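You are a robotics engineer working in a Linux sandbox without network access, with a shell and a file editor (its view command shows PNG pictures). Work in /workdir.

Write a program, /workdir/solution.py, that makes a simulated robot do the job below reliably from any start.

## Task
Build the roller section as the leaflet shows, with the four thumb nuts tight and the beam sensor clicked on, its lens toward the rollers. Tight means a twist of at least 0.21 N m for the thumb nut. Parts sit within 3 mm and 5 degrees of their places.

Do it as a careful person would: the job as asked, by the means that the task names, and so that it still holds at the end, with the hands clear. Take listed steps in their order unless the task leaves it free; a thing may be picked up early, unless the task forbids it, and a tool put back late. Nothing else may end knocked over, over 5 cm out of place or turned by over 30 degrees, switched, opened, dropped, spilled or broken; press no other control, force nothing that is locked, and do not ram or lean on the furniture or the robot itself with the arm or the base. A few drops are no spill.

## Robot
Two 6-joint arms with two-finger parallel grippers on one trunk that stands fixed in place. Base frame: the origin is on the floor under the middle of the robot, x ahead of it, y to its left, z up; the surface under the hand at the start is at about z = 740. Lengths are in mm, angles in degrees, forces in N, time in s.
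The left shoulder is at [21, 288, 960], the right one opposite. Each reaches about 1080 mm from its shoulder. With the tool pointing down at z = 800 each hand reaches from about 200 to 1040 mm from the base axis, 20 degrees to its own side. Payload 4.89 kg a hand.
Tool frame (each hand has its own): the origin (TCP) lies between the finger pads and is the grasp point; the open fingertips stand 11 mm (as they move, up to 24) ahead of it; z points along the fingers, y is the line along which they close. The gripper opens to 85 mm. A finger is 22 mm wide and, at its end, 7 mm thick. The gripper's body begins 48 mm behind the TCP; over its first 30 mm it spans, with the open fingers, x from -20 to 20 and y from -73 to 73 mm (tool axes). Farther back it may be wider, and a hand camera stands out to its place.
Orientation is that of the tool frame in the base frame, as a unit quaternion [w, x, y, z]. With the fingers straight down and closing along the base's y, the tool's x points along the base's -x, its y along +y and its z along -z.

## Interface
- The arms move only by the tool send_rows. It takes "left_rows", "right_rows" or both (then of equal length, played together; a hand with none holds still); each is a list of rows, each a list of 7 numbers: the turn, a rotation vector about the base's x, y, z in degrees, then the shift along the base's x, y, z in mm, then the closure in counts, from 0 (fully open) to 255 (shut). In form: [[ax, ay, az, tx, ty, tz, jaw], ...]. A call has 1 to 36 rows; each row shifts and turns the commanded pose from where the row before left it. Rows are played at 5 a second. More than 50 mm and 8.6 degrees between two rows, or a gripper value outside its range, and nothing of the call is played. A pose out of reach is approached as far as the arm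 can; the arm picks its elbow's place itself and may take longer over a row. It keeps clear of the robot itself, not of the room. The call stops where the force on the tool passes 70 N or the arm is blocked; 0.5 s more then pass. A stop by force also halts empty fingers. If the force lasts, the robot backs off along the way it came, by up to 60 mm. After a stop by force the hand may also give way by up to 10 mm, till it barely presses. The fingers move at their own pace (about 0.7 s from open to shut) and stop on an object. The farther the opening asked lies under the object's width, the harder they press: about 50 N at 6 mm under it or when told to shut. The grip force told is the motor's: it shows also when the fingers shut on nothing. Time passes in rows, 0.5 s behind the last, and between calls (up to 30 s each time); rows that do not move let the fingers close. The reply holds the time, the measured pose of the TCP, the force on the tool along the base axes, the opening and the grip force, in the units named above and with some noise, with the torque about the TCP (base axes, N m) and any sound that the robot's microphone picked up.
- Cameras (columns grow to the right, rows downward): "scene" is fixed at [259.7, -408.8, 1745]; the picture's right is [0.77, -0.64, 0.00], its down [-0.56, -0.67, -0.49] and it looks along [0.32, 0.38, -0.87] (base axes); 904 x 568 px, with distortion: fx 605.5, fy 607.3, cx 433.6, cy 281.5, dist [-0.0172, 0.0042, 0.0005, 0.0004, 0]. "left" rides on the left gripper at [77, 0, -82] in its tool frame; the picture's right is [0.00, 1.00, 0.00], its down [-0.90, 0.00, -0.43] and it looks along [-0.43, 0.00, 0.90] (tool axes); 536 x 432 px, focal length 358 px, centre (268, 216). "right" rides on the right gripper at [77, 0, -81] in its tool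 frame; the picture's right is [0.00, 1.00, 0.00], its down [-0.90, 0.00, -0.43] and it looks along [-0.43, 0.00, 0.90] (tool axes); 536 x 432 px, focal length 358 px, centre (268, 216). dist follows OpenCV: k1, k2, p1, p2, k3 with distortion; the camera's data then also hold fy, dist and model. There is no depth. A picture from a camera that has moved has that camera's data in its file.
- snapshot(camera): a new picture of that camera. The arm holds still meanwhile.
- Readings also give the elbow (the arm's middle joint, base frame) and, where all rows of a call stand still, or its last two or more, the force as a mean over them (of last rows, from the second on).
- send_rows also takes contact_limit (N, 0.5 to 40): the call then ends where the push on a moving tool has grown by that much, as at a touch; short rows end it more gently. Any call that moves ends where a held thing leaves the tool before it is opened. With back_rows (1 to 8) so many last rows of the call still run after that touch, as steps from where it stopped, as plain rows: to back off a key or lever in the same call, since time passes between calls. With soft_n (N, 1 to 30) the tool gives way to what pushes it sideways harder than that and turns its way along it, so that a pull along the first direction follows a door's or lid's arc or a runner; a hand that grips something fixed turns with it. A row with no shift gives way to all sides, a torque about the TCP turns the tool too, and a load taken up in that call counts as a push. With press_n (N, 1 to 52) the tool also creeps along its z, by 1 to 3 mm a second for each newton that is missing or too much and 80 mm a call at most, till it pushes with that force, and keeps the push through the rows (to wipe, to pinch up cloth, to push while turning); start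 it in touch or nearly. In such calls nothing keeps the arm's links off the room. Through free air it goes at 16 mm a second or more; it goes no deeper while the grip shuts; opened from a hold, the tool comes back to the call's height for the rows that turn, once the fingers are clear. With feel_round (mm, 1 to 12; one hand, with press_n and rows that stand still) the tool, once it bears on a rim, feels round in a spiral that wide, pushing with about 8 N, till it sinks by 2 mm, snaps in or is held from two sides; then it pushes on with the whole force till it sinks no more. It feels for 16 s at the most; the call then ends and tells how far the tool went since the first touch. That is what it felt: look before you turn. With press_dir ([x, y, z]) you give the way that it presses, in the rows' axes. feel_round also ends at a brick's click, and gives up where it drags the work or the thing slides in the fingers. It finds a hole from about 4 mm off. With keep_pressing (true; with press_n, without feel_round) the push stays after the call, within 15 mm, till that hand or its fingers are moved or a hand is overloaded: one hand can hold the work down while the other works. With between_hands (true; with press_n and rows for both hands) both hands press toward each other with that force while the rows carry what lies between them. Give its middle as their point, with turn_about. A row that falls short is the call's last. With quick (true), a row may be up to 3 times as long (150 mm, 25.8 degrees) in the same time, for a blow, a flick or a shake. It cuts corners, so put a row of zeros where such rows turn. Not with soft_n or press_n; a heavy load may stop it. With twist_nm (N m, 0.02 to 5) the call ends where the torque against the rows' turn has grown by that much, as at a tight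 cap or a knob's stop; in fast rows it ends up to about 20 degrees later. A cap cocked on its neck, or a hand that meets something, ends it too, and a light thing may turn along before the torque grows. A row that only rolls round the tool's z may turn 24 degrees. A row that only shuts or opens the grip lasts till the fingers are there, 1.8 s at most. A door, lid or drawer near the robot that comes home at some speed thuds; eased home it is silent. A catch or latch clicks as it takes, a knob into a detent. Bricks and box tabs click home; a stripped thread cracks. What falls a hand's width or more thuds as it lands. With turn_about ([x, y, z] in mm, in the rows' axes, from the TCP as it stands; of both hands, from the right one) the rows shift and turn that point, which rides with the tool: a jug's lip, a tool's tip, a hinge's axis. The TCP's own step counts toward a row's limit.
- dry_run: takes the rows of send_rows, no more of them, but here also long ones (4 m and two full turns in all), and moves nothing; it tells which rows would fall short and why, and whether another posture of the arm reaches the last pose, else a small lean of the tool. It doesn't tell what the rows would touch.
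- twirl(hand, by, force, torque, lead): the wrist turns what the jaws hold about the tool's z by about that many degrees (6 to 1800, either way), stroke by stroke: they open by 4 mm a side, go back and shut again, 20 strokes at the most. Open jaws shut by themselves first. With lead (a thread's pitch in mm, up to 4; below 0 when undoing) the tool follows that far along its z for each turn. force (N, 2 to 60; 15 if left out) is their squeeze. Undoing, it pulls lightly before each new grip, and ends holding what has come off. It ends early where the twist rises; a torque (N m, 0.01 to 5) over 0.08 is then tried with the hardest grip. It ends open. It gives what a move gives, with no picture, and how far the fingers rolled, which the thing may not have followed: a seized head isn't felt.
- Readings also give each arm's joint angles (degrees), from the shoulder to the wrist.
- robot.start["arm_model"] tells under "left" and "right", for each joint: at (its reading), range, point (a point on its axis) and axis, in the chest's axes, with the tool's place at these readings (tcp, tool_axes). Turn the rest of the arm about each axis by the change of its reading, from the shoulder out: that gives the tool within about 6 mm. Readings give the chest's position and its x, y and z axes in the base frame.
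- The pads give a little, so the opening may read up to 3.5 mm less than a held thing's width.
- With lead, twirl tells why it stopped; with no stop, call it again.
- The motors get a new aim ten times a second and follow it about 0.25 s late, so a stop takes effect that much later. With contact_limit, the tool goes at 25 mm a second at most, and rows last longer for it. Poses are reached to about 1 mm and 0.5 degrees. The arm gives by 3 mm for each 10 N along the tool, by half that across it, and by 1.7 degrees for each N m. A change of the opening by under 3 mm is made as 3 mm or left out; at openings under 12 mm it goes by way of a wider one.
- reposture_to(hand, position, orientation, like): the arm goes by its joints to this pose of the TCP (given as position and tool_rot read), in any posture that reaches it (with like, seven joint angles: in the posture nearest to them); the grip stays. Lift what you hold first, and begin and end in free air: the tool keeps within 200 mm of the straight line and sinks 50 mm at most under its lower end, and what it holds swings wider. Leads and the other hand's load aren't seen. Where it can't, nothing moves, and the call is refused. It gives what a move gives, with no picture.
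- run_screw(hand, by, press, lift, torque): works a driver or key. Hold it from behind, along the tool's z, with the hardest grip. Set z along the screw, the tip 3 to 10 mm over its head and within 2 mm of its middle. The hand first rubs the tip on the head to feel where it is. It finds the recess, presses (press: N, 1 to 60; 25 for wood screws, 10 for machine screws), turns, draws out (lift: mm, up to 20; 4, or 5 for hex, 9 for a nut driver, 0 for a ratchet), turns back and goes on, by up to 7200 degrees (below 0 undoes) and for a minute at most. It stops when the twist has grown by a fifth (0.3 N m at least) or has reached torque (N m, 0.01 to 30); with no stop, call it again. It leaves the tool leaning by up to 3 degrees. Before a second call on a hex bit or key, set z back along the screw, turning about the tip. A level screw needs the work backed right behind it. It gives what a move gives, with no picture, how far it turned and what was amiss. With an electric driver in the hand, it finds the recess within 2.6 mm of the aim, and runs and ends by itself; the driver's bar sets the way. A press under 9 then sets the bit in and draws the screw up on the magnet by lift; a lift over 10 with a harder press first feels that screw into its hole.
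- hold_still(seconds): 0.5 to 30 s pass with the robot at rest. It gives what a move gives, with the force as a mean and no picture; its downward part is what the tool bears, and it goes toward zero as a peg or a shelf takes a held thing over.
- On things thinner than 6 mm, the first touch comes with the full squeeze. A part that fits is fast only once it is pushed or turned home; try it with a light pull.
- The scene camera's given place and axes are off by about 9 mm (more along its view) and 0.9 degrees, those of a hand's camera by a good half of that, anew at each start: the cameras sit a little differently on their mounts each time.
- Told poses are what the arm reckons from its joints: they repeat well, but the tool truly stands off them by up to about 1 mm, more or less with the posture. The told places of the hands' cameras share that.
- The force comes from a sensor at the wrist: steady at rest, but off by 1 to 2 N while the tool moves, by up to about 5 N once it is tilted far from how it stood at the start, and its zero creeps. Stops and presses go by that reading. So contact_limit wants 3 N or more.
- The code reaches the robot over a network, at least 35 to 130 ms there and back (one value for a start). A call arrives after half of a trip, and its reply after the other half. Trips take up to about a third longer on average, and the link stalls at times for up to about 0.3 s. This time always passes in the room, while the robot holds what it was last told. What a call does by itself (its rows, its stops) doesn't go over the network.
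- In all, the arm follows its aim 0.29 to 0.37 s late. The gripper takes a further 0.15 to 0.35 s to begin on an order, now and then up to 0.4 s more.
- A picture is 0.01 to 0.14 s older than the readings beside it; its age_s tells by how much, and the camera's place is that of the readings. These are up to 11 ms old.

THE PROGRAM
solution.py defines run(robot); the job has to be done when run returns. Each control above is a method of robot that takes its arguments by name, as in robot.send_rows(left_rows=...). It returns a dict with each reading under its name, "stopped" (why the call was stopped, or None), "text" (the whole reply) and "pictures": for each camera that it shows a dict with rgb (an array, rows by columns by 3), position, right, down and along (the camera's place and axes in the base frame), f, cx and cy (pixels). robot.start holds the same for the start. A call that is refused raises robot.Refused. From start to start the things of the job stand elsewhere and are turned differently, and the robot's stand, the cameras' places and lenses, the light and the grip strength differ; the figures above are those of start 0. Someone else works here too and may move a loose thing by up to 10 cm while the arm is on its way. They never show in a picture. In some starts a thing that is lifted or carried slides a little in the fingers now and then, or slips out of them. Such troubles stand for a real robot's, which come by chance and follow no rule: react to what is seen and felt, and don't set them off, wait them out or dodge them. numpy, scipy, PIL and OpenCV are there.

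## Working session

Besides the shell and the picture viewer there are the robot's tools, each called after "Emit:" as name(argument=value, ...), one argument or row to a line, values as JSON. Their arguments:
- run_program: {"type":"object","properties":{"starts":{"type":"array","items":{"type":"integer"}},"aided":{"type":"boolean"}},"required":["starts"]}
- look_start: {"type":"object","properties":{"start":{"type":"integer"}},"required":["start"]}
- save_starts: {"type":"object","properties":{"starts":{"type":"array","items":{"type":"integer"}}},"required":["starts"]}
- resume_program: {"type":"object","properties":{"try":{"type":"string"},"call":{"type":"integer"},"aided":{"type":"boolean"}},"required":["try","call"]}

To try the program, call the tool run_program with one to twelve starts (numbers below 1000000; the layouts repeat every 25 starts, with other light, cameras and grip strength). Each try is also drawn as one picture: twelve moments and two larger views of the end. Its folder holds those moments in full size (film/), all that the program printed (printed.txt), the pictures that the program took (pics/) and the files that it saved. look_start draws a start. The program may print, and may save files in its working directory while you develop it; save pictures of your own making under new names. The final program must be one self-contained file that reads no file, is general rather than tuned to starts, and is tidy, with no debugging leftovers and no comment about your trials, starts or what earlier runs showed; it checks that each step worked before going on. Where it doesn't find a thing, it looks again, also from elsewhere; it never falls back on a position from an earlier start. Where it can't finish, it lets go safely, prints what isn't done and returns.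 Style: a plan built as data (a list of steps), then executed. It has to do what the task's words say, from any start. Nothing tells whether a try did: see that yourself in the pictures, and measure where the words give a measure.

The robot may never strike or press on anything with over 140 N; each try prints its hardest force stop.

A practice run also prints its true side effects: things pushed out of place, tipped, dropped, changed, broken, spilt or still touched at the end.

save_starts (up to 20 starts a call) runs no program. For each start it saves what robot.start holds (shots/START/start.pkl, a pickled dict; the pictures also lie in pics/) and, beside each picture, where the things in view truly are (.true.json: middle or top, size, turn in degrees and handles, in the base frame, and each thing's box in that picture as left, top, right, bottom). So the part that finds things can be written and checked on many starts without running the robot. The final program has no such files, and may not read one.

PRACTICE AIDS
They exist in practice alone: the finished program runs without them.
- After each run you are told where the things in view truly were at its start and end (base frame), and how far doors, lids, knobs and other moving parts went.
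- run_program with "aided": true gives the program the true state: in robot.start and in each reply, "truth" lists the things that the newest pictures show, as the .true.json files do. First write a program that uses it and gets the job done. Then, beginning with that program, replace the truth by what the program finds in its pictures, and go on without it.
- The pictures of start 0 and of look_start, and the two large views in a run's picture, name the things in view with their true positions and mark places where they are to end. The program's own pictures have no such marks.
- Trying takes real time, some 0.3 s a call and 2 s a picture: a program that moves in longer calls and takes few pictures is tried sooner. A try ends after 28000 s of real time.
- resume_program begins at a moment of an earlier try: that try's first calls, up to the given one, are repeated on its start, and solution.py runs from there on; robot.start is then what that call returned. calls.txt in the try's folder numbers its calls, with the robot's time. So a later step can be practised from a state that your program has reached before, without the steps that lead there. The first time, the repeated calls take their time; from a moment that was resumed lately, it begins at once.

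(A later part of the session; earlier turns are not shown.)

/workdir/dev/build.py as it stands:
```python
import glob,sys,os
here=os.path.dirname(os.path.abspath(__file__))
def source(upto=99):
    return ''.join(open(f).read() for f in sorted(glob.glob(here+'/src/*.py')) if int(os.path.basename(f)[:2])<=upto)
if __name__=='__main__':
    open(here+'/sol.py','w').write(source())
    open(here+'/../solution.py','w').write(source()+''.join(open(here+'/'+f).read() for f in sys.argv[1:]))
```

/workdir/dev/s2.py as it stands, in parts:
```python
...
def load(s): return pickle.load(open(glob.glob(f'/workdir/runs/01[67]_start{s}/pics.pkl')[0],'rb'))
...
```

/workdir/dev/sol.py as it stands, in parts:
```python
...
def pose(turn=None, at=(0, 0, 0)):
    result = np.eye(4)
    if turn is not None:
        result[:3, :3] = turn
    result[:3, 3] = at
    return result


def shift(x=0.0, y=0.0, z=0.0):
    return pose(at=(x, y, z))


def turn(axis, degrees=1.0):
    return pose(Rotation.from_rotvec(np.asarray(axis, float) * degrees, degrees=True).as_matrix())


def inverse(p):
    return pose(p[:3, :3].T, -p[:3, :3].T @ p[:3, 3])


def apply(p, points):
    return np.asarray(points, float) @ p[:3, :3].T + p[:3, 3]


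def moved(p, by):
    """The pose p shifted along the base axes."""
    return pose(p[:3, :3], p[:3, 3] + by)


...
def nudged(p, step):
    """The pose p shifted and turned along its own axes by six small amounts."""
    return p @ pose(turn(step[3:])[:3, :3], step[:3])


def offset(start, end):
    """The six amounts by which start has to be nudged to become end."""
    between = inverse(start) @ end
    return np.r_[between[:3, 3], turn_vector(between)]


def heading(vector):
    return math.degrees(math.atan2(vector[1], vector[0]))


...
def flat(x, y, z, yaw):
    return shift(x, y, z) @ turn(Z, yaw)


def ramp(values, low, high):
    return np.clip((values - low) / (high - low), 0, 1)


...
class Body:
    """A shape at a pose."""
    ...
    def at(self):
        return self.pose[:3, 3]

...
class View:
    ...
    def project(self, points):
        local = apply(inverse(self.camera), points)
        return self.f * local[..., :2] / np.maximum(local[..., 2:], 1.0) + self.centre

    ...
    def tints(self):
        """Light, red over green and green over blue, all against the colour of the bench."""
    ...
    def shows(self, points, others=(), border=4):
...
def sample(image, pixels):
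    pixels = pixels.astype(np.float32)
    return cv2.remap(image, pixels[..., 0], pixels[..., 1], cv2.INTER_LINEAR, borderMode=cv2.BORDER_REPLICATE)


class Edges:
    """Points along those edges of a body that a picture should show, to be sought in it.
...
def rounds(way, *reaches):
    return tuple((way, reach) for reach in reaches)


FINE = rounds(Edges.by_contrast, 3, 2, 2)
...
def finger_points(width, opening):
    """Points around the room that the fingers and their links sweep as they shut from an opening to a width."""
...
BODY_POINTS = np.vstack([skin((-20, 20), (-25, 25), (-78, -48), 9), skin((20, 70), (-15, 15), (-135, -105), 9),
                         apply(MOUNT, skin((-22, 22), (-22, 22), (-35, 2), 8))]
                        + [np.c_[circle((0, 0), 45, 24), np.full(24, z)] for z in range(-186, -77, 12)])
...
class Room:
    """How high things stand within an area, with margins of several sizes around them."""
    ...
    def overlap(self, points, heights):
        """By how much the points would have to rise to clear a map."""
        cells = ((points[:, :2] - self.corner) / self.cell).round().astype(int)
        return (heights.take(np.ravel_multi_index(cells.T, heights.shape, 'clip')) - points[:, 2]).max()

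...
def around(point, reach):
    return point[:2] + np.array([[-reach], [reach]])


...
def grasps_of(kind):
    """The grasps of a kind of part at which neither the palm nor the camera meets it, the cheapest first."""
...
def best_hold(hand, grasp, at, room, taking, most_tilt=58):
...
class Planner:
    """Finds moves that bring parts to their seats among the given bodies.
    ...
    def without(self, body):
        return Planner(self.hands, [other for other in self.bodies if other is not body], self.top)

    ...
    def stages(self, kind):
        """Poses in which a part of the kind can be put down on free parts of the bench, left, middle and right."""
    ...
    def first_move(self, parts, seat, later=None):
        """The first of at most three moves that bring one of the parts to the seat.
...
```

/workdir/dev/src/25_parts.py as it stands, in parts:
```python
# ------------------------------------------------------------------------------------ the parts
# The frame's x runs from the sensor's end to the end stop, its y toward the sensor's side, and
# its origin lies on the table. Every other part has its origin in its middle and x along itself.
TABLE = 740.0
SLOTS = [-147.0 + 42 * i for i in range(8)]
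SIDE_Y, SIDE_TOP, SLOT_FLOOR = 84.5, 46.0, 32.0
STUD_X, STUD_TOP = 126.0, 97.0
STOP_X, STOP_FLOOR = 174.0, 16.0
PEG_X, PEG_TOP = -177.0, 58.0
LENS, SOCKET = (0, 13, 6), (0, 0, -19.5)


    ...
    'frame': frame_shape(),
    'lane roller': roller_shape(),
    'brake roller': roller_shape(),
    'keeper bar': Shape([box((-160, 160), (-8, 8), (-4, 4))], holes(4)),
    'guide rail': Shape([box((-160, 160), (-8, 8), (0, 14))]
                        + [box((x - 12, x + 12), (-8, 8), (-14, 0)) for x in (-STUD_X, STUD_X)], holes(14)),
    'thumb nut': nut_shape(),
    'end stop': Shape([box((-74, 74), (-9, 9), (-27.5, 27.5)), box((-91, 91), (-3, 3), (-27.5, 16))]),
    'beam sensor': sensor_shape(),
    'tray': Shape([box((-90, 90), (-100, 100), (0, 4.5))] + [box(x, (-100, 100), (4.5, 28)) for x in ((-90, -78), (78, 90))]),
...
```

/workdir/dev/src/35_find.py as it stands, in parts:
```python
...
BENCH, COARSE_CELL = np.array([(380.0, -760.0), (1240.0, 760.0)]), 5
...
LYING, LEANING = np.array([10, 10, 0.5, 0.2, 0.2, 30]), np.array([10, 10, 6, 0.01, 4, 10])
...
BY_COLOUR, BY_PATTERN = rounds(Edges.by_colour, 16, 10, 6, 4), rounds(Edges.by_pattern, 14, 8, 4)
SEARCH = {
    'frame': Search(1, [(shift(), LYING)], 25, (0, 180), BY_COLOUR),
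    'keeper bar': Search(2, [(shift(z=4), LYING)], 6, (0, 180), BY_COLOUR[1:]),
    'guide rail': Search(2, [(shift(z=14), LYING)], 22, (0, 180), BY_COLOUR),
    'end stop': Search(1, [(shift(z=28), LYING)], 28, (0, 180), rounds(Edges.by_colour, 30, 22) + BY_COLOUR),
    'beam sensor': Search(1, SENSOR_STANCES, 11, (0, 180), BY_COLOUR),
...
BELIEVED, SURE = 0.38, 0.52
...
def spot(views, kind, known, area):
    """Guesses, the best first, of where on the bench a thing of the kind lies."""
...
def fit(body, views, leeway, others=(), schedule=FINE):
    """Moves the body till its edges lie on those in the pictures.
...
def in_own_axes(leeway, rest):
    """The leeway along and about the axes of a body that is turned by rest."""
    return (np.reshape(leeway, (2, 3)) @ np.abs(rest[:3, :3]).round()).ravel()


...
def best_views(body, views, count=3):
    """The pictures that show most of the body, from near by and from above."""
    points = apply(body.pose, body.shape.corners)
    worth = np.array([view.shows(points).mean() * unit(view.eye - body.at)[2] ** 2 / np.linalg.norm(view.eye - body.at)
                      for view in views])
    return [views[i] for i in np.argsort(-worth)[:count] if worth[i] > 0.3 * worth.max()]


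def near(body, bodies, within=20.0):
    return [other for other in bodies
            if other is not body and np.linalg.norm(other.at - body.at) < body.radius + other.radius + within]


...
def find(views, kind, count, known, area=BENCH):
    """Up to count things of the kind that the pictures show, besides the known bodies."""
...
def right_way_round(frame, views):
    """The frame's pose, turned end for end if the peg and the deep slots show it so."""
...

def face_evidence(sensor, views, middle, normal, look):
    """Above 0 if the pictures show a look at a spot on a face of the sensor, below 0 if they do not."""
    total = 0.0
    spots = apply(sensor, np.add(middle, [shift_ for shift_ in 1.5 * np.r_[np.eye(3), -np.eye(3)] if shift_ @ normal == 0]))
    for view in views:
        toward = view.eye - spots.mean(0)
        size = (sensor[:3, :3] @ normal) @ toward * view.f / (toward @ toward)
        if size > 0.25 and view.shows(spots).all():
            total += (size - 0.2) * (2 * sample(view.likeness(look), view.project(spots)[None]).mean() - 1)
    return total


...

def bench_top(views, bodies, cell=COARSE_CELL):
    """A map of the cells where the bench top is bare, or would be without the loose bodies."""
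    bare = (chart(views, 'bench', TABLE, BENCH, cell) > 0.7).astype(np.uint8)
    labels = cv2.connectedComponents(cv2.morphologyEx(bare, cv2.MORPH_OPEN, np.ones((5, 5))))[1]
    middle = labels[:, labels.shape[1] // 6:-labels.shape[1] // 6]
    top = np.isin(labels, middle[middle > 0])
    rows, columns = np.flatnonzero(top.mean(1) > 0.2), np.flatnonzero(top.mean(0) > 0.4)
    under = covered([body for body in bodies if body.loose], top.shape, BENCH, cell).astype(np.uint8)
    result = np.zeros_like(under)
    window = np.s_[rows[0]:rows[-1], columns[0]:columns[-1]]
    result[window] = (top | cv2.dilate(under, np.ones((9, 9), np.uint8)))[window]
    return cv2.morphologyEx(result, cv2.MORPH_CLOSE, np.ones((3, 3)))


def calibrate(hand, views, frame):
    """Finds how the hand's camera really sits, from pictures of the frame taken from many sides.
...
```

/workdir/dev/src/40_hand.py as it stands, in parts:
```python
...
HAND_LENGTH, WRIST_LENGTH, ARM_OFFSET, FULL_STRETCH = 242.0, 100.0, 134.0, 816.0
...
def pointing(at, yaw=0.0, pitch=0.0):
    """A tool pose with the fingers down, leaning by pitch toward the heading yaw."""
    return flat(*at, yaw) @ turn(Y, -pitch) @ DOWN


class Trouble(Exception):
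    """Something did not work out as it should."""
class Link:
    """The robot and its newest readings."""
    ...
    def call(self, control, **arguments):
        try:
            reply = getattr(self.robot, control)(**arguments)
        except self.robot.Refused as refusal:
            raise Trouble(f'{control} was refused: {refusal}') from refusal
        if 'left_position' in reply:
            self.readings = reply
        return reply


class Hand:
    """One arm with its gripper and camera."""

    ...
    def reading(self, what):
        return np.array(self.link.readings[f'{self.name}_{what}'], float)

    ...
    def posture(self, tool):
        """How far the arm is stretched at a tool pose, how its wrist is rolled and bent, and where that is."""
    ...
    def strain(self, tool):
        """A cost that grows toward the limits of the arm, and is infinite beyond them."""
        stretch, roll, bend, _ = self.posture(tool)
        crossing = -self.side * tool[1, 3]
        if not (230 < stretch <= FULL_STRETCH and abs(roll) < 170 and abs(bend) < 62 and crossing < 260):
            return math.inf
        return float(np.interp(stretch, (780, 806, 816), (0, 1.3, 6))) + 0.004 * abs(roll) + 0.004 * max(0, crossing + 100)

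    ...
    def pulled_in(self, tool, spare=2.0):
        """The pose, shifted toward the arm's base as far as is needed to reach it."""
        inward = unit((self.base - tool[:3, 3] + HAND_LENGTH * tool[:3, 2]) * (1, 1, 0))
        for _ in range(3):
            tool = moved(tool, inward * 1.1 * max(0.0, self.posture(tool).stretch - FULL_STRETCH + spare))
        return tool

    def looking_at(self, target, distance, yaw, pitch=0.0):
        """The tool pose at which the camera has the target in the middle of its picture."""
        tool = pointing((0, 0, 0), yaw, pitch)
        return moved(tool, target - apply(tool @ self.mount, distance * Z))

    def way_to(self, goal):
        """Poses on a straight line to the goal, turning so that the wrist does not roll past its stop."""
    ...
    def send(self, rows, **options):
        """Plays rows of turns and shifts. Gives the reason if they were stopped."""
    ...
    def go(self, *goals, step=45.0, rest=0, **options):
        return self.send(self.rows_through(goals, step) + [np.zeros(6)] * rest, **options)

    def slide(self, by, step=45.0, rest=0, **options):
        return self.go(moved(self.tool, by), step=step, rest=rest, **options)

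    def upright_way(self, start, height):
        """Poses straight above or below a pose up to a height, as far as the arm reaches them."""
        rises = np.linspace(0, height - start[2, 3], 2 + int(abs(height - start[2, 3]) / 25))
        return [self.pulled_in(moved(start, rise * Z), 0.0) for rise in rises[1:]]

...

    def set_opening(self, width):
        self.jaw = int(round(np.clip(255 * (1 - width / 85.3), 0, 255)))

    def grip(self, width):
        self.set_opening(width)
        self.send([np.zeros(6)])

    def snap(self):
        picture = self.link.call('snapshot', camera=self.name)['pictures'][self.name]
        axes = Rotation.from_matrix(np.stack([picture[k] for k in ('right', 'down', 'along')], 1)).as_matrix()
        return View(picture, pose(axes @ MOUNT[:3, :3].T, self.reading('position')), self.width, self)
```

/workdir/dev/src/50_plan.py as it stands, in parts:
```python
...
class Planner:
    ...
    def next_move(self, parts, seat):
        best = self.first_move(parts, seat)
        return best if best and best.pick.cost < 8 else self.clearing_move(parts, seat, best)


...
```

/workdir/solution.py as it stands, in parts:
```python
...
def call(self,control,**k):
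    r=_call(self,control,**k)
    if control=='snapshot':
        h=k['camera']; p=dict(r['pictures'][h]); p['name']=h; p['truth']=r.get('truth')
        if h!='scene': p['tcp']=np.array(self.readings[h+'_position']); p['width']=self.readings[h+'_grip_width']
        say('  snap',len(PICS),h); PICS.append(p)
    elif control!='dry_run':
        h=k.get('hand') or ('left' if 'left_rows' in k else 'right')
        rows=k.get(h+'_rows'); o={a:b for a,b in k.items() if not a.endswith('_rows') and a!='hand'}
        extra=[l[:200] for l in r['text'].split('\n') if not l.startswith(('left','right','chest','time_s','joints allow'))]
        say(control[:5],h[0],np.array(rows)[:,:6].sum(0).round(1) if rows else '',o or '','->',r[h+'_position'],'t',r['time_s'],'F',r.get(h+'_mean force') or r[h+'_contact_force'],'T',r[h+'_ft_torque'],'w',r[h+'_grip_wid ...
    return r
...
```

View /workdir/view/a.png

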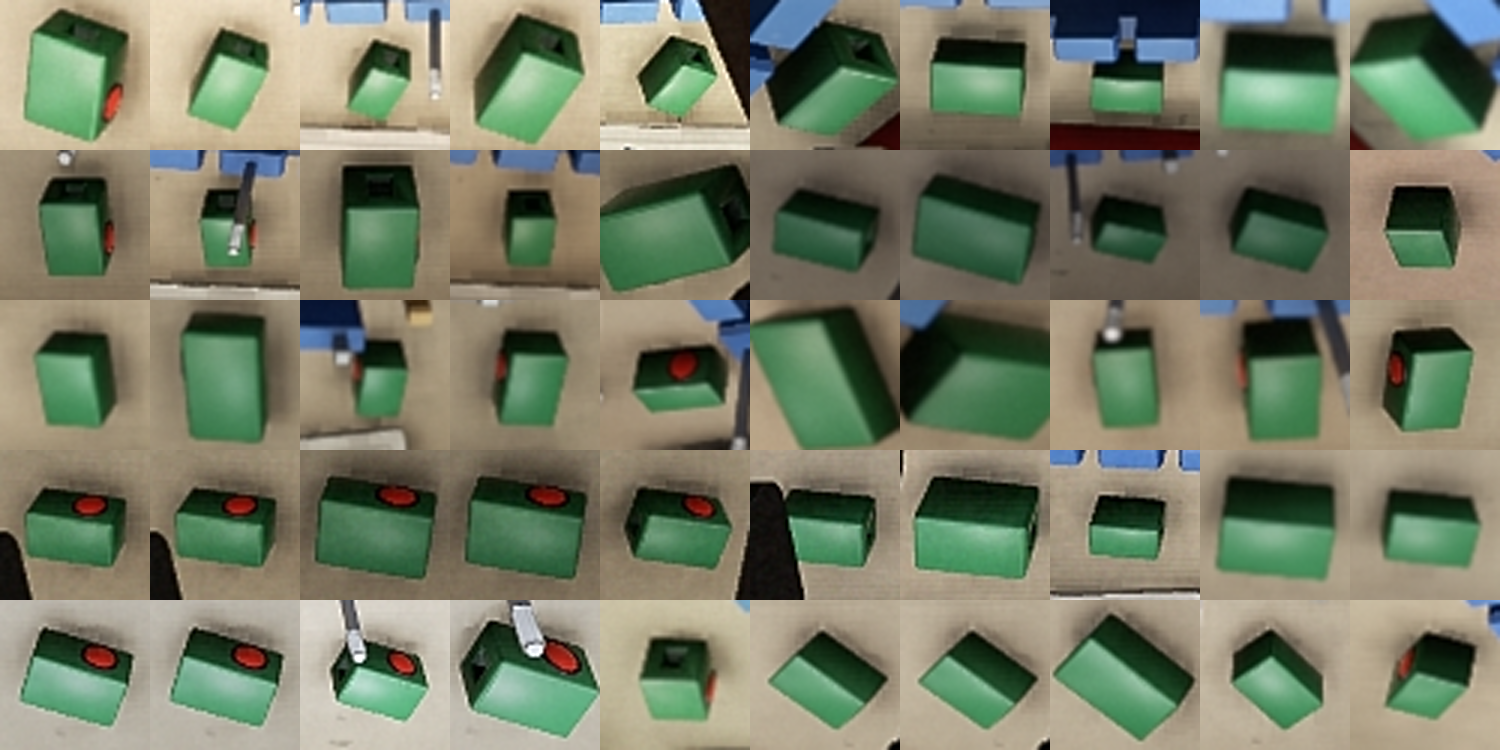

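```bash
cd /workdir/dev; python3 - <<'E'
p='src/35_find.py'; s=open(p).read()
a=s.index('def face_evidence'); b=s.index('def bench_top(')
s=s[:a]+'''def lens_evidence(sensor, views):
    """Above 0 if the pictures show red where a pose of the sensor puts its lens, below 0 if they do not."""
    total, spots = 0.0, apply(sensor, LENS)
    for view in views:
        toward = view.eye - spots.mean(0)
        size = sensor[:3, 1] @ toward * view.f / (toward @ toward)
        if size > 0.25 and view.shows(spots).all():
            total += (size - 0.2) * (2 * ramp(sample(view.tints[1], view.project(spots)[None]), 0.1, 0.3).mean() - 1)
    return total


def orient(sensor, views):
    """Turns the sensor, a plain box but for its lens, to have that where the pictures show it."""
    flips = ((shift(), 0.1), (turn(X, 180), 0.05), (turn(Y, 180), 0), (turn(Z, 180), 0))
    sensor.pose = sensor.pose @ max(flips, key=lambda flip: lens_evidence(sensor.pose @ flip[0], views) + flip[1])[0]


'''+s[b:]
open(p,'w').write(s)
p='src/25_parts.py'; s=open(p).read()
s=s.replace("LENS, SOCKET = (0, 13, 6), (0, 0, -19.5)\n","LENS = [(0, 13, 6), (0, 13, 9), (-3, 13, 7), (3, 13, 7)]\n")
open(p,'w').write(s)
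E
cat > src/60_cell.py <<'E'


# ------------------------------------------------------------------------------------ the work cell

# Places of the left hand for looking over the bench, as x, y, z and pitch; the right hand's are mirrored.
PARKED = (450, 480, 1100)
FAR_LOOKS = ((*PARKED, 0), (740, 480, 1090, 0), (880, 330, 1040, 10), (720, 130, 1070, 0), (470, 130, 1100, 0))
NEAR_LOOKS = tuple((x, y, z, pitch) for x, z, pitch, ys in ((570, 960, -8, (90, 300, 510)), (740, 970, -8, (510, 300, 90)),
                                                           (900, 970, 0, (90, 300, 510))) for y in ys)


class Cell:
    """The two hands, what is known to stand on the bench, and how the hands get about over it."""

    def __init__(self, robot):
        link = Link(robot)
        self.hands = [Hand(link, 'left'), Hand(link, 'right')]
        self.frame, self.others, self.seats, self.top = None, [], {}, None

    @property
    def bodies(self):
        return [self.frame, *self.others] if self.frame else []

    def loose(self, kind):
        return [body for body in self.others if body.kind == kind and body.loose]

    def planner(self, coming=()):
        return Planner(self.hands, [*self.bodies, *coming], self.top)

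    def move_frame(self, to):
        self.frame.pose = to
        for body, seat in self.seats.items():
            body.pose = to @ seat

    def travel(self, hand, goal, load=None):
        """Takes a hand, and what it carries, up over everything on the way and down to a pose."""
        room = Room([body for body in self.bodies if body is not load], BENCH, (22.0,), 4.0)
        points = [finger_points(0, round(hand.width)), BODY_POINTS]
        if load:
            points.append(apply(inverse(hand.tool) @ load.pose, np.vstack([load.shape.corners, load.shape.dots[::3, :3]])))
        points, way = np.vstack(points), hand.way_to(goal)
        heights = np.maximum(room.maps[0], TABLE + 55)
        level = max(tool[2, 3] + room.overlap(apply(tool, points), heights) for tool in way)
        across = [hand.pulled_in(moved(tool, max(0.0, level - tool[2, 3]) * Z)) for tool in way]
        up = hand.upright_way(way[0], level) if level > way[0][2, 3] else []
        down = hand.upright_way(goal, level)[-2::-1] + [goal] if level > goal[2, 3] else []
        stopped = hand.go(*up, *across[1:], *down, rest=2)
        if stopped:
            raise Trouble(f'the {hand.name} hand was stopped on its way: {stopped}')

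    def park(self, hand):
        goal = pointing(np.multiply(PARKED, (1, hand.side, 1)))
        if np.abs(hand.tool - goal).max() > 5:
            self.travel(hand, goal)

    def use(self, hand):
        """Leaves the bench to one hand."""
        self.park(next(other for other in self.hands if other is not hand))

    def look(self, hand, tools):
        self.use(hand)
        hand.set_opening(85)
        views = []
        for tool in tools:
            self.travel(hand, hand.pulled_in(tool, 8.0))
            views.append(hand.snap())
        return views

    def sweep(self, places):
        return [view for hand in self.hands
                for view in self.look(hand, [pointing((x, y * hand.side, z), 0, pitch) for x, y, z, pitch in places])]

    def look_at(self, point, yaws, distance=250.0, pitch=10.0):
        """Pictures of a point from those of some directions that the nearer hand can manage."""
        hand = self.hands[int(point[1] < 0)]
        tools = [hand.looking_at(point, distance, yaw, pitch) for yaw in yaws]
        return self.look(hand, [tool for tool in tools if hand.strain(hand.pulled_in(tool, 8.0)) < math.inf
                                and hand.posture(tool).stretch < FULL_STRETCH + 60])

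    def find_frame(self, views):
        guesses = itertools.islice(spot(views, 'frame', [], BENCH), 2)
        frames = [Body('frame', place) for place in guesses]
        if not frames:
            raise Trouble('the frame is not to be seen')
        return frames[0]

    def calibrate_cameras(self, views):
        """Finds the frame, and from it how each camera sits. Gives the pictures taken for that."""
        rough, taken, poses = self.find_frame(views), [], []
        self.frame = rough
        for hand in self.hands:
            target = np.r_[rough.at[:2], TABLE + 40] + (0, 50 * hand.side, 0)
            own = self.look(hand, [hand.looking_at(target - (back, 0, 0), 290, yaw * hand.side, pitch)
                                   for yaw, pitch, back in ((0, 0, 0), (75, -10, 40), (-75, 20, 40))])
            taken += own
            own = [view for view in views if view.hand is hand][-2:] + own
            frame = Body('frame', poses[0] if poses else rough.pose)
            calibrate(hand, own, frame)
            frame.pose = right_way_round(frame, own)
            calibrate(hand, own, frame)
            if belief(frame, own) < BELIEVED:
                raise Trouble('the frame does not match the pictures')
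            poses.append(frame.pose)
        self.frame.pose = nudged(poses[0], offset(*poses) / 2)
        return taken

    def follow_frame(self, views):
        """Finds the frame again, and forgets the parts that no longer sit in it."""
        frame = Body('frame', self.frame.pose)
        fit(frame, best_views(frame, views, 4), LYING, list(self.seats))
        if belief(frame, best_views(frame, views, 4), list(self.seats)) < BELIEVED:
            frame = self.find_frame(views)
            if frame.pose[:3, 0] @ self.frame.pose[:3, 0] < 0:
                frame.pose = frame.pose @ turn(Z, 180)
            fit(frame, best_views(frame, views, 4), LYING, (), BY_COLOUR + FINE)
        self.move_frame(frame.pose)

    def find_all(self, views):
        """Finds everything that does not sit in the frame. Gives the kinds of parts that are short."""
        known, short = [self.frame, *self.seats], []
        for kind, search in SEARCH.items():
            count = search.count - sum(body.kind == kind for body in known)
            found = find(views, kind, count, known) if count else []
            known += found
            if len(found) < count and kind not in ('tray', 'leaflet'):
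                short.append(kind)
        self.others = known[1:]
        for sensor in self.loose('beam sensor'):
            orient(sensor, views)
        return short

    def survey(self):
        """Looks over the whole bench, and again from nearer if a part does not show."""
        views = self.sweep(FAR_LOOKS)
        if self.top is None:
            views += self.calibrate_cameras(views)
        else:
            self.follow_frame(views)
        if self.find_all(views):
            views += self.sweep(NEAR_LOOKS)
            self.find_all(views)
        self.top = bench_top(views, self.others)
E
cat > src/70_work.py <<'E'


# ------------------------------------------------------------------------------------ handling parts

# How a part goes into its seat: from how high, how true its ends have to be, the force that ends
# the way down, and how far above its seat it then rests.
Entry = namedtuple('Entry', 'hover tolerance touch rest')
ENTRIES = {
    'lane roller': Entry(30, 0.8, 8, 0),
    'brake roller': Entry(30, 0.8, 8, 0),
    'keeper bar': Entry(58, 0.45, 12, 0),
    'guide rail': Entry(50, 0.45, 12, 0),
    'thumb nut': Entry(36, 0.5, 4, 5.5),
    'end stop': Entry(42, 0.8, 10, 0),
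    'beam sensor': Entry(24, 0.45, 5, 1.2),
}
ON_BENCH = Entry(30, 3.0, 5, 0)
SEARCH_STEPS = ((0, 0), (0, 0), (0.7, 0), (-0.7, 0), (0, 0.7), (0, -0.7))
ARM_STIFFNESS = 2.0
IN_HAND, FRAME_PLAY = np.array([5, 0.3, 3, 0.3, 3, 0.2]), np.array([2, 2, 0.5, 0.1, 0.1, 1])


def pushing(hand):
    return hand.reading('contact_force')[2]


def lower(hand, depth, touch):
    """Goes down till the depth is reached or something is touched. Gives how far it fell short."""
    start, free = hand.tool[2, 3], pushing(hand)
    stopped = hand.slide(-depth * Z, step=4, rest=1, contact_limit=touch)
    if stopped and hand.lost(stopped):
        raise Trouble('the part slipped out of the fingers')
    return depth - (start - hand.tool[2, 3]) + max(0.0, pushing(hand) - free) / ARM_STIFFNESS


def rise(hand, height):
    return hand.go(*hand.upright_way(hand.tool, hand.tool[2, 3] + height), rest=1)


def check_grip(hand, move):
    if abs(hand.width - move.grasp.width) > 3:
        raise Trouble(f'the {move.part.kind} is not between the fingers')


def sight(cell, part, view):
    """Refines where a loose part and its neighbours lie, from a picture taken close above it."""
    others = near(part, cell.bodies, 60)
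    roller = part.kind.endswith('roller')
    leeway = (3, 3, 3, 0.01, 1.5, 3) if roller else in_own_axes((3, 3, 0.3, 0.1, 0.1, 5), flat(0, 0, 0, 0) @ level(part.pose))
    fit(part, [view], leeway, others, rounds(Edges.by_contrast, 6, 4) + FINE)
    part.trust = belief(part, [view], others)
    if part.trust < 0.3:
        raise Trouble(f'the {part.kind} is not where it was')


def level(at):
    """The turn of a pose without its heading."""
    axis = at[:3, np.abs(at[2, :3]).argmin()]
    return turn(Z, -heading(axis)) @ pose(at[:3, :3])


def take(cell, move):
    """Looks at the part from above, grips it and lifts it."""
    hand, part, grasp = move.hand, move.part, move.grasp
    cell.use(hand)
    hand.set_opening(move.pick.opening)
    cell.travel(hand, hand.pulled_in(moved(part.pose @ move.pick.twin @ grasp.tool, 65 * Z)))
    before = part.pose
    sight(cell, part, hand.snap())
    if np.abs(apply(part.pose, part.shape.corners) - apply(before, part.shape.corners)).max() > 2.5:
        room = Room([body for body in cell.bodies if body is not part], around(part.at, 400))
        if best_hold(hand, grasp._replace(taken=[(move.pick.twin, 0)]), part.pose, room, True).cost > move.pick.cost + 6:
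            return False
    tool = part.pose @ move.pick.twin @ grasp.tool
    hand.go(moved(tool, 26 * Z), rest=1)
    hand.settle(moved(tool, 26 * Z), [(0, 0, 20)], 0.6 if move.pick.cost > 4 else 1.5)
    if lower(hand, hand.tool[2, 3] - tool[2, 3], 6) > 2.5:
        hand.failed_at.append(tool)
        rise(hand, 30)
        raise Trouble(f'something is in the way at the {part.kind}')
    hand.grip(0)
    rise(hand, 25)
    part.pose = hand.tool @ inverse(grasp.tool)
    if abs(hand.width - grasp.width) > 3:
        hand.failed_at.append(tool)
    check_grip(hand, move)
    return True


def sight_in_hand(cell, move, view, held, with_frame):
    """From one picture: how the part sits in the fingers, which is returned, and where the frame is."""
    part = move.part
    part.pose = view.tool @ held
    leeway = in_own_axes(IN_HAND, level(inverse(move.grasp.tool)) if part.kind == 'beam sensor' else shift())
    fit(part, [view], leeway, (), rounds(Edges.by_contrast, 8, 5) + FINE)
    part.trust = belief(part, [view])
    if with_frame:
        frame, covers = Body('frame', cell.frame.pose), [part, *cell.seats]
        fit(frame, [view], FRAME_PLAY, covers, rounds(Edges.by_contrast, 5, 4) + FINE)
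        frame.trust = belief(frame, [view], covers)
        if frame.trust < 0.25:
            raise Trouble('the frame is not where it was')
        cell.move_frame(frame.pose)
    return inverse(view.tool) @ part.pose


def put(cell, move, seat=None):
    """Carries the held part over its goal, lines it up by sight and lowers it till it rests there."""
    hand, part = move.hand, move.part
    entry, held = ON_BENCH if seat is None else ENTRIES[part.kind], inverse(move.grasp.tool)
    ends = np.outer((-0.8, 0.8), part.shape.high * X) + part.shape.low * Z

    def aim(aside=(0, 0)):
        goal = move.goal if seat is None else cell.frame.pose @ seat
        return moved(goal @ move.place.twin @ inverse(held), np.r_[aside, 0])

    def above(aside=(0, 0)):
        return moved(aim(aside), entry.hover * Z)

    cell.travel(hand, above(), part)
    for aside in SEARCH_STEPS:
        for _ in range(3):
            check_grip(hand, move)
            view = hand.snap()
            held = sight_in_hand(cell, move, view, held, seat is not None)
            start = hand.tool
            hand.settle(above(aside), apply(held, ends), entry.tolerance)
            if np.abs(apply(hand.tool @ held, ends) - apply(start @ held, ends)).max() < 1.5:
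                break
        short = lower(hand, hand.tool[2, 3] - aim()[2, 3] - entry.rest + 3, entry.touch) - 3
        if short < 2.5:
            part.pose = aim() @ held
            return
        hand.go(above(aside), rest=2)
    hand.failed_at.append(aim())
    raise Trouble(f'the {part.kind} does not go into its place')


def let_go(move):
    move.hand.grip(move.place.opening)
    rise(move.hand, 45)


def confirm(cell, move):
    """Checks in a picture that the part has stayed where it was put."""
    part = Body(move.part.kind, move.part.pose)
    view, others = move.hand.snap(), near(move.part, cell.bodies)
    fit(part, [view], (2, 2, 1, 0.01, 0.3, 0.5), others)
    part.trust = belief(part, [view], others)
    if part.trust < 0.25 or np.linalg.norm(part.at - move.part.at) > 3:
        raise Trouble(f'the {part.kind} has not stayed in its place')


def lay_in(cell, move):
    let_go(move)
    confirm(cell, move)


# ------------------------------------------------------------------------------------ nuts and the sensor

TIGHT, SNUG, THREAD_PITCH, MOST_TURNS = 0.45, 0.2, 1.0, 10


def best_stroke(cell, hand, nut):
    """The tool pose at which to start turning a seated nut, its opening, and how far it can turn from there."""
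    room = Room([body for body in cell.bodies if body is not nut], around(nut.at, 400))
    strokes = []
    for grasp in grasps_of(nut.kind):
        tools = [nut.pose @ turn(Z, 22.5 - 22.5 * i) @ grasp.tool for i in range(16)]
        costs = [best_hold(hand, grasp._replace(put=[(turn(Z, 22.5 - 22.5 * i), 0)]), nut.pose, room, False).cost for i in range(16)]
        rolls = [hand.posture(tool).roll for tool in tools]
        for first, count in itertools.product(range(0, 16, 2), (2, 4, 6, 8)):
            passed = np.arange(first, first + count + 1) % 16
            if np.abs(np.diff(np.take(rolls, passed))).max() < 90:
                strokes.append((np.take(costs, passed).max() + grasp.cost + 10 / count, tools[first], 22.5 * count))
    cost, tool, span = min(strokes, key=lambda stroke: stroke[0])
    if cost == math.inf:
        raise Trouble('there is no room to turn the nut')
    return tool, span


def screw_down(cell, move):
    """Runs the nut down its stud stroke by stroke, then tightens it in small steps."""
    hand, nut = move.hand, move.part
    nut.pose = nut.pose @ inverse(move.place.twin) @ turn(Z, 0)
    start, span = best_stroke(cell, hand, nut)
    axis, height, turned_by, snug = nut.at, ENTRIES[nut.kind].rest, 0.0, False

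    def twist():
        lever = hand.tool[:3, 3] - axis
        return hand.reading('ft_torque')[2] + np.cross(lever, hand.reading('contact_force'))[2] / 1000

    def spin(degrees, sink=0.0, **options):
        count = math.ceil(abs(degrees) / 7.5)
        rows = [np.array([0, 0, degrees, 0, 0, -sink]) / count] * count
        return hand.send(rows, turn_about=[*map(float, axis - hand.tool[:3, 3])], **options)

    def angle():
        return (heading(start[:3, 1]) - heading(hand.tool[:3, 1]) + 90) % 360 - 90

    hand.grip(38)
    rise(hand, 22)
    hand.go(*hand.way_to(moved(start, (height + 22) * Z))[1:])
    while turned_by < 360 * MOST_TURNS:
        hand.go(moved(start, (height + 3) * Z), moved(start, height * Z), step=8, rest=1)
        idle = twist()
        hand.grip(0)
        check_grip(hand, move)
        snug = snug or bool(spin(-span, 1.5, twist_nm=SNUG))
        while snug and angle() < span - 3:
            spin(-5)
            if abs(twist() - idle) > TIGHT:
                let_go(move._replace(place=move.place._replace(opening=38)))
                if turned_by + angle() < 360 * 3.5:
                    raise Trouble('the nut jams on its stud')
                return
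        snug = snug and abs(twist() - idle) > SNUG / 2
        turned_by += span
        height = max(0.0, height - THREAD_PITCH * span / 360)
        hand.grip(38)
        spin(angle())
    rise(hand, 45)
    raise Trouble('the nut does not get tight')


def click_on(cell, move):
    """Presses the sensor onto its peg till it snaps in."""
    hand = move.hand
    for force in (25, 40, 52):
        hand.send([np.zeros(6)] * 8, press_n=force, press_dir=[0, 0, -1])
        if hand.link.heard('snap'):
            break
    clicked = hand.link.heard('snap')
    hand.slide(pushing(hand) / ARM_STIFFNESS * Z)
    lay_in(cell, move)
    if not clicked:
        raise Trouble('the sensor does not click on')
E
cat > src/80_job.py <<'E'


# ------------------------------------------------------------------------------------ the job

# A step does something with a part of a kind, whose seat is given in the frame's axes.
Step = namedtuple('Step', 'title action kind seat finish')
ATTEMPTS, MOST_MOVES, BRAKE_SLOT = 5, 8, 6


def carry(cell, move, seat=None, finish=lay_in):
    """Makes one move: to a seat, where it is finished as the step asks, or to a free spot of the bench."""
    part, hand, origin = move.part, move.hand, move.part.pose
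    if not take(cell, move):
        return
    try:
        put(cell, move, seat)
    except Trouble:
        if abs(hand.width - move.grasp.width) < 3:
            set_down(cell, move, origin)
        raise
    if seat is None:
        let_go(move)
    else:
        finish(cell, move)
        part.loose, cell.seats[part] = False, inverse(cell.frame.pose) @ part.pose


def set_down(cell, move, origin):
    """Lays a held part on a free spot, or else back where it came from."""
    planner, kind = cell.planner().without(move.part), move.part.kind
    offer = planner.offer(kind, [(0, at) for at in planner.stages(kind)])
    _, goal, place = offer(move.hand, [grasp is move.grasp for grasp in grasps_of(kind)].index(True))
    move = move._replace(goal=goal, place=place) if place else move._replace(goal=origin, place=move.pick)
    move.part.pose = move.hand.tool @ inverse(move.grasp.tool)
    put(cell, move)
    let_go(move)


def parts_for(cell, step):
    parts = cell.loose(step.kind)
    if not parts:
        raise Trouble(f'no loose {step.kind} is to be seen')
    if step.kind == 'beam sensor':
        faces = heading(parts[0].pose[:3, 1])
        views = cell.look_at(parts[0].at, (faces + 200, faces + 20)) if abs(parts[0].pose[2, 1]) < 0.5 else []
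        orient(parts[0], views)
    return parts


def fit_part(cell, step, _):
    """Brings a part to the step's seat, by way of the bench if it needs another grasp or more room."""
    for _ in range(MOST_MOVES):
        goal = cell.frame.pose @ step.seat
        move = cell.planner().next_move(parts_for(cell, step), goal)
        if not move:
            raise Trouble(f'no grasp brings a {step.kind} to its place')
        carry(cell, move, step.seat if move.goal is goal else None, step.finish)
        if not move.part.loose:
            return
    raise Trouble(f'the {step.kind} takes too many moves')


def fetch_early(cell, step, coming):
    """Brings a part out from behind the frame now, if the parts that go on before it would wall it in."""
    before = itertools.takewhile(lambda other: other.kind != step.kind, (s for s in coming if s.action is fit_part))
    later = cell.planner([Body(other.kind, cell.frame.pose @ other.seat) for other in before])
    parts, goal = cell.loose(step.kind), cell.frame.pose @ step.seat
    move = later.first_move(parts, goal) if parts else None
    if parts and not (move and move.pick.cost < 6):
        move = cell.planner().first_move(parts, goal, later)
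        if move:
            carry(cell, move)


def build_plan():
    """The leaflet's steps, in its order."""
    def fitting(title, kind, x, y, z, yaw=0, finish=lay_in):
        return Step(title, fit_part, kind, flat(x, y, z, yaw), finish)

    sides = (('far', SIDE_Y), ('near', -SIDE_Y))
    stop = fitting('end stop', 'end stop', STOP_X, 0, 43.5, 90)
    sensor = fitting('beam sensor', 'beam sensor', PEG_X, SIDE_Y, 66, 180, click_on)
    return [
        *(fitting(f'lane roller in slot {slot}', 'lane roller', x, 0, 36, 90)
          for slot, x in enumerate(SLOTS, 1) if slot != BRAKE_SLOT),
        fitting(f'brake roller in slot {BRAKE_SLOT}', 'brake roller', SLOTS[BRAKE_SLOT - 1], 0, 36, 90),
        *(step._replace(title=f'{step.title} within reach', action=fetch_early) for step in (stop, sensor)),
        *(fitting(f'{side} keeper bar', 'keeper bar', 0, y, 50) for side, y in sides),
        *(fitting(f'{side} guide rail', 'guide rail', 0, y, 68) for side, y in sides),
        *(fitting(f'{side} {end} thumb nut', 'thumb nut', x, y, 90, finish=screw_down)
          for side, y in sides for end, x in (('left', -STUD_X), ('right', STUD_X))),
        stop,
        sensor,
    ]


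def recover(cell):
    for hand in cell.hands:
        hand.grip(max(hand.width + 6, 30))


def run(robot):
    cell, plan = Cell(robot), build_plan()
    fresh = False
    while plan:
        for attempt in range(ATTEMPTS):
            try:
                if not fresh:
                    cell.survey()
                fresh = False
                plan[0].action(cell, plan[0], plan[1:])
                fresh = True
                break
            except Trouble as trouble:
                print(f'{plan[0].title}: {trouble}')
                recover(cell)
        else:
            print('Not done:', ', '.join(step.title for step in plan))
            break
        plan.pop(0)
    for hand in cell.hands:
        cell.park(hand)
E
python3 - <<'E'
p='src/40_hand.py'; s=open(p).read()
s=s.replace('''            self.readings = reply
        return reply
''','''            self.readings = reply
        return reply

    def heard(self, sound):
        return any('heard' in line and sound in line for line in self.readings['text'].splitlines())
''')
s=s.replace('''    def set_opening(''','''    @staticmethod
    def lost(stopped):
        return 'left the' in stopped

    def set_opening(''')
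open(p,'w').write(s)
E
cat > dbg.py <<'E'


import pickle,time,traceback
np.set_printoptions(precision=2, suppress=True, linewidth=200)
LOG=open('log.txt','w'); PICS=[]; NCALL=[0]; CELL=[]
def say(*a): print(*a,file=LOG,flush=True)
_call=Link.call
def call(self,control,**k):
    r=_call(self,control,**k); NCALL[0]+=1
    if control=='snapshot':
        h=k['camera']; p=dict(r['pictures'][h]); p['name']=h; p['truth']=r.get('truth'); p['rgb']=cv2.imencode('.jpg',p['rgb'],[1,96,cv2.IMWRITE_JPEG_SAMPLING_FACTOR,cv2.IMWRITE_JPEG_SAMPLING_FACTOR_444])[1]
        p['tcp']=np.array(self.readings[h+'_position']); p['width']=self.readings[h+'_grip_width']
        if CELL and CELL[0].frame: p['bodies']=[(b.kind,b.pose,b.loose) for b in CELL[0].bodies]; p['mount']=CELL[0].hands[h=='right'].mount
        say('  #%d snap'%NCALL[0],len(PICS),h); PICS.append(p)
    else:
        h=k.get('hand') or ('left' if 'left_rows' in k else 'right')
        rows=k.get(h+'_rows'); o={a:b for a,b in k.items() if not a.endswith('_rows') and a not in('hand','turn_about')}
        extra=[l[:200] for l in r['text'].split('\n') if not l.startswith(('left','right','chest','time_s','joints allow'))]
        say('  #%d'%NCALL[0],h[0],len(rows or ()),np.array(rows)[:,:6].sum(0).round(1) if rows else '',o or '','->',r[h+'_position'],'t',r['time_s'],'F',r[h+'_contact_force'],'T',r[h+'_ft_torque'],'w',r[h+'_grip_width'],*extra)
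    return r
Link.call=call
def wrap(name,before=None,after=None):
    f=globals()[name]
    def g(*a,**k):
        s=before(*a,**k) if before else None
        try: r=f(*a,**k)
        except Trouble as t: say('!',name,t); raise
        finally:
            if after: after(s,locals().get('r'),*a,**k)
        return r
    globals()[name]=g
def gd(g): return '%d/%d'%(-(g.tool@shift(z=20))[0,3],round(math.degrees(math.atan2(g.tool[0,2],-g.tool[2,2]))))
def _c(cell,m,seat=None,finish=None):
    t=m.part.pose@m.pick.twin@m.grasp.tool
    say('MOVE #%d t%.0f'%(NCALL[0],cell.hands[0].link.readings['time_s']),m.part.kind,m.part.at.round(),'->',m.goal[:3,3].round(),'seat' if seat is not None else 'STAGE',m.hand.name,gd(m.grasp),'roll%.0f cost%.0f pk%.1f o%d pl%.1f o%d'%(math.degrees(math.asin(t[2,1])),m.cost,m.pick.cost,m.pick.opening,m.place.cost,m.place.opening))
wrap('carry',_c)
wrap('sight',lambda c,p,v:p.pose,lambda s,r,c,p,v:say(' sight',offset(s,p.pose),'%.2f'%p.trust))
_bel=belief; BEL=[]
def belief(*a,**k): r=_bel(*a,**k); BEL.append(r); return r
wrap('sight_in_hand',lambda c,m,v,h,w:c.frame.pose,lambda s,r,c,m,v,h,w:say(' inhand',offset(inverse(m.grasp.tool),inverse(v.tool)@m.part.pose),'frame',offset(s,c.frame.pose),np.array(BEL[-2:])))
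wrap('lower',None,lambda s,r,*a:say(' lower',np.array(a[1:]),'short',r if r is None else round(r,1)))
wrap('confirm',None,lambda s,r,*a:say(' confirm %.2f'%BEL[-1]))
wrap('best_stroke',None,lambda s,r,*a:say(' stroke',r and (round(math.degrees(math.acos(min(1,-r[0][2,2])))),r[1])))
wrap('orient',lambda b,v:b.pose,lambda s,r,b,v:say(' orient',len(v),offset(s,b.pose)[3:],'%.2f'%lens_evidence(b.pose,v)))
_set=Hand.settle
def settle(self,*a): n=NCALL[0]; r=_set(self,*a); say(' settle %.2f in %d'%(r,NCALL[0]-n)); return r
Hand.settle=settle
_fa=Cell.find_all
def find_all(self,v):
    r=_fa(self,v); say('FOUND #%d'%NCALL[0],len(v),'short',r,'frame',self.frame.at,round(heading(self.frame.pose[:3,0]),2),'low',[(b.kind[:5],round(b.trust,2)) for b in self.others if b.trust<.45 and b.loose]); return r
Cell.find_all=find_all
_ci=Cell.__init__
def ci(self,r): _ci(self,r); CELL.append(self)
Cell.__init__=ci
_run=run
def run(robot):
    t=time.time()
    try: _run(robot)
    except Exception: say(traceback.format_exc()); print(traceback.format_exc()[-400:])
    finally:
        say('END real %.0f cpu %.0f'%(time.time()-t,time.process_time())); pickle.dump(PICS,open('pics.pkl','wb'))
E
python3 build.py dbg.py; cd ..; python3 -m pyflakes dev/sol.py 2>&1 | head; python3 -c "
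import os; os.chdir('/tmp'); exec(open('/workdir/solution.py').read()); print([s.title for s in build_plan()])"
```

```text
python3.13: No module named pyflakes
['lane roller in slot 1', 'lane roller in slot 2', 'lane roller in slot 3', 'lane roller in slot 4', 'lane roller in slot 5', 'lane roller in slot 7', 'lane roller in slot 8', 'brake roller in slot 6', 'end stop within reach', 'beam sensor within reach', 'far keeper bar', 'near keeper bar', 'far guide rail', 'near guide rail', 'far left thumb nut', 'far right thumb nut', 'near left thumb nut', 'near right thumb nut', 'end stop', 'beam sensor']
```

Emit:
run_program(
  starts=[0],
  aided=true,
)

```text
start 0: the program ran to its end; ended at 633 s after 343 calls; force stops 0; side effects: none; picture: runs/019_start0/film.png
truly, at the start (base frame, mm): roller frame middle [794.0, 9.0, 787.0], turned -87.0 degrees; lane roller middle [789.0, 322.0, 764.0], turned -95.0 degrees; lane roller middle [845.0, 317.0, 764.0], turned -95.0 degrees; lane roller middle [945.0, 363.0, 755.0], turned 53.0 degrees; lane roller middle [557.0, 217.0, 752.0], turned 92.0 degrees; lane roller middle [772.0, -299.0, 764.0], turned -89.0 degrees; brake roller middle [892.0, -289.0, 757.0], turned 3.0 degrees; lane roller middle [745.0, -436.0, 752.0], turned 5.0 degrees; lane roller middle [716.0, -300.0, 764.0], turned -89.0 degrees; keeper bar middle [648.0, 180.0, 744.0], turned -84.0 degrees; guide rail middle [510.0, 299.0, 754.0], turned -90.0 degrees; keeper bar middle [629.0, -179.0, 744.0], turned 96.0 degrees; guide rail middle [574.0, -138.0, 754.0], turned -92.0 degrees; end stop middle [967.0, -123.0, 768.0], turned -11.0 degrees; thumb nut middle [570.0, 439.0, 748.0], turned -86.0 degrees; thumb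 nut middle [531.0, -243.0, 748.0], turned 178.0 degrees
truly, at the end (base frame, mm): roller frame middle [794.0, 9.0, 787.0], turned -87.0 degrees; lane roller middle [789.0, 114.0, 776.0], turned -177.0 degrees; lane roller middle [787.0, 156.0, 776.0], turned -177.0 degrees; lane roller middle [791.0, 71.0, 776.0], turned 3.0 degrees; lane roller middle [802.0, -138.0, 776.0], turned 3.0 degrees; lane roller middle [794.0, 30.0, 776.0], turned -177.0 degrees; brake roller middle [797.0, -54.0, 776.0], turned 3.0 degrees; lane roller middle [799.0, -96.0, 776.0], turned 3.0 degrees; lane roller middle [795.0, -12.0, 776.0], turned 3.0 degrees; keeper bar middle [763.0, 577.0, 744.0], turned 45.0 degrees; guide rail middle [510.0, 299.0, 754.0], turned -90.0 degrees; keeper bar middle [799.0, -535.0, 744.0], turned 0.0 degrees; guide rail middle [574.0, -138.0, 754.0], turned -92.0 degrees; end stop middle [967.0, -123.0, 768.0], turned -11.0 degrees; thumb nut middle [570.0, 439.0, 748.0], turned -86.0 degrees; thumb nut middle [756.0, 513.0, 748.0], turned 22.0 degrees
far keeper bar: the frame is not where it was
far keeper bar: the frame is not where it was
far keeper bar: the frame is not where it was
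far keeper bar: the frame is not where it was
far keeper bar: the frame is not where it was
Not done: far keeper bar, near keeper bar, far guide rail, near guide rail, far left thumb nut, far right thumb nut, near left thumb nut, near right thumb nut, end stop, beam sensor
```

```bash
cd /workdir; grep -v '^  #' runs/019_start0/log.txt | cut -c1-170 | head -90; tail -1 runs/019_start0/log.txt
```

```text
 orient 16 [180.   0.   0.] 0.00
FOUND #36 16 short [] frame [794.08   9.7  740.  ] -87.23 low []
MOVE #36 t70 lane roller [845. 318. 764.] -> [787. 157. 776.] seat left 20/0 roll0 cost1 pk0.3 o41 pl0.1 o36
 sight [ 0.27 -0.08 -0.75  0.   -0.4  -0.07] 0.60
 settle 0.15 in 0
 lower [26.4  6. ] short -0.6
 inhand [-0.63  0.01  1.85  0.    0.19 -0.11] frame [ 0.26  0.13  0.12 -0.01  0.02 -0.08] [0.66 0.76]
 settle 0.40 in 1
 inhand [-0.7   0.    1.92  0.    0.28 -0.13] frame [ 0.09  0.08  0.09 -0.01  0.    0.04] [0.65 0.74]
 settle 0.37 in 0
 lower [33.25  8.  ] short 6.0
 inhand [-0.74  0.02  2.02  0.    0.4  -0.11] frame [ 0.14  0.03  0.24 -0.02  0.02  0.  ] [0.66 0.77]
 settle 0.38 in 0
 lower [29.89  8.  ] short 3.7
 confirm 0.65
MOVE #54 t111 lane roller [789. 323. 764.] -> [789. 114. 777.] seat left 20/0 roll0 cost4 pk0.3 o41 pl3.3 o35
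 sight [-0.01  0.3  -0.12 -0.   -0.01  0.08] 0.56
 settle 0.33 in 0
 lower [26.42  6.  ] short -0.6
 inhand [-0.08  0.1   1.31 -0.    0.31  0.03] frame [-0.16 -0.16  0.13 -0.   -0.04 -0.03] [0.65 0.77]
 settle 0.32 in 0
 lower [34.56  8.  ] short 4.1
 confirm 0.64
MOVE #66 t134 lane roller [945. 364. 757.] -> [791.  72. 777.] seat left 20/0 roll-0 cost4 pk0.2 o41 pl3.1 o32
 sight [ 0.3  -0.58 -1.16  0.    0.4  -0.25] 0.55
 settle 0.36 in 0
 lower [26.3  6. ] short -0.4
 inhand [-0.3   0.09  0.85  0.    0.41  0.04] frame [ 0.01 -0.05  0.04 -0.    0.03  0.04] [0.66 0.68]
 settle 0.82 in 1
 inhand [-0.3   0.11  1.02  0.    0.32  0.07] frame [ 0.1  -0.07 -0.04  0.01  0.02 -0.03] [0.65 0.67]
 settle 0.66 in 1
 inhand [-0.32  0.13  1.11  0.    0.29  0.08] frame [-0.06  0.1   0.06  0.    0.02  0.03] [0.66 0.69]
 settle 0.74 in 0
 lower [32.93  8.  ] short 4.6
 confirm 0.64
MOVE #82 t160 lane roller [ 772. -298.  764.] -> [793.  30. 777.] seat right 20/0 roll-0 cost5 pk0.4 o41 pl3.4 o32
 sight [0.12 0.05 0.05 0.   0.04 0.04] 0.62
 settle 0.28 in 0
 lower [25.91  6.  ] short 0.2
 inhand [-0.39  0.03  0.03  0.    0.19 -0.08] frame [-0.21 -0.52 -0.13  0.    0.01  0.02] [0.63 0.79]
 settle 0.47 in 0
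 lower [33.  8.] short 5.8
 inhand [-0.46  0.03  0.13 -0.    0.23 -0.1 ] frame [ 0.19 -0.07 -0.21  0.   -0.   -0.01] [0.63 0.47]
 settle 0.45 in 0
 lower [29.93  8.  ] short 6.2
 inhand [-0.49  0.03  0.26  0.    0.38 -0.08] frame [-0.21 -0.07 -0.1   0.    0.01 -0.02] [0.62 0.72]
 settle 0.87 in 2
 inhand [-0.46  0.03  0.23  0.    0.32 -0.08] frame [ 0.02  0.32  0.09 -0.    0.02  0.01] [0.62 0.78]
 settle 0.83 in 1
 lower [33.26  8.  ] short 3.6
 confirm 0.61
MOVE #105 t200 lane roller [ 716. -299.  764.] -> [795. -12. 776.] seat right 20/0 roll0 cost5 pk0.4 o41 pl3.2 o32
 sight [-0.13  0.37 -1.13  0.    0.18 -0.17] 0.56
 settle 0.32 in 0
 lower [26.05  6.  ] short -0.4
 inhand [-0.37  0.07  1.66  0.    0.1   0.07] frame [-0.03 -0.2  -0.09 -0.02  0.    0.05] [0.62 0.44]
 settle 0.42 in 0
 lower [34.67  8.  ] short 6.2
 inhand [-0.41  0.07  1.94 -0.    0.35 -0.02] frame [-0.22 -0.12 -0.03 -0.01 -0.   -0.02] [0.62 0.45]
 settle 0.51 in 0
 lower [29.76  8.  ] short 7.2
 inhand [-0.37  0.05  1.94 -0.    0.36 -0.05] frame [-0.02  0.2   0.02 -0.01 -0.    0.  ] [0.61 0.44]
 settle 0.24 in 1
 inhand [-0.35  0.04  1.85 -0.    0.36 -0.07] frame [ 0.12 -0.11 -0.1  -0.    0.    0.02] [0.62 0.45]
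 settle 0.30 in 0
 lower [32.44  8.  ] short 6.8
 inhand [-0.41  0.04  1.95 -0.    0.44 -0.08] frame [-0.05 -0.04 -0.05 -0.01  0.   -0.02] [0.61 0.45]
 settle 0.73 in 1
 inhand [-0.38  0.04  1.91 -0.    0.43 -0.09] frame [-0.01  0.21  0.04 -0.02  0.    0.  ] [0.63 0.46]
 settle 0.66 in 0
 lower [33.02  8.  ] short 3.9
 confirm 0.62
MOVE #130 t241 lane roller [ 745. -436.  753.] -> [799. -95. 776.] seat right 20/0 roll0 cost1 pk0.1 o41 pl0.1 o36
 sight [-0.11 -0.14 -0.93  0.   -0.08 -0.02] 0.56
 settle 0.39 in 0
 lower [26.38  6.  ] short -0.8
 inhand [0.3  0.03 1.57 0.   0.38 0.03] frame [ 0.23  0.04 -0.02  0.   -0.03 -0.04] [0.68 0.76]
 settle 0.80 in 1
 inhand [0.39 0.04 1.55 0.   0.34 0.04] frame [ 0.15  0.15 -0.26 -0.01 -0.02 -0.03] [0.65 0.76]
 settle 0.73 in 0
 lower [33.1  8. ] short 6.3
 inhand [ 0.43  0.02  1.62 -0.    0.58 -0.05] frame [ 0.17 -0.18 -0.1  -0.02 -0.04 -0.03] [0.69 0.74]
 settle 0.49 in 1
 inhand [ 0.43  0.02  1.51 -0.    0.67 -0.06] frame [-0.08 -0.06 -0.26 -0.01 -0.02  0.02] [0.69 0.73]
 settle 0.35 in 0
 lower [33.43  8.  ] short 4.8
 confirm 0.67
MOVE #149 t269 lane roller [557. 217. 752.] -> [ 801. -138.  775.] seat right 20/0 roll-0 cost7 pk1.9 o36 pl3.3 o35
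 sight [ 0.17  0.37 -0.2  -0.   -0.03  0.  ] 0.65
 settle 0.68 in 0
END real 568 cpu 55
```

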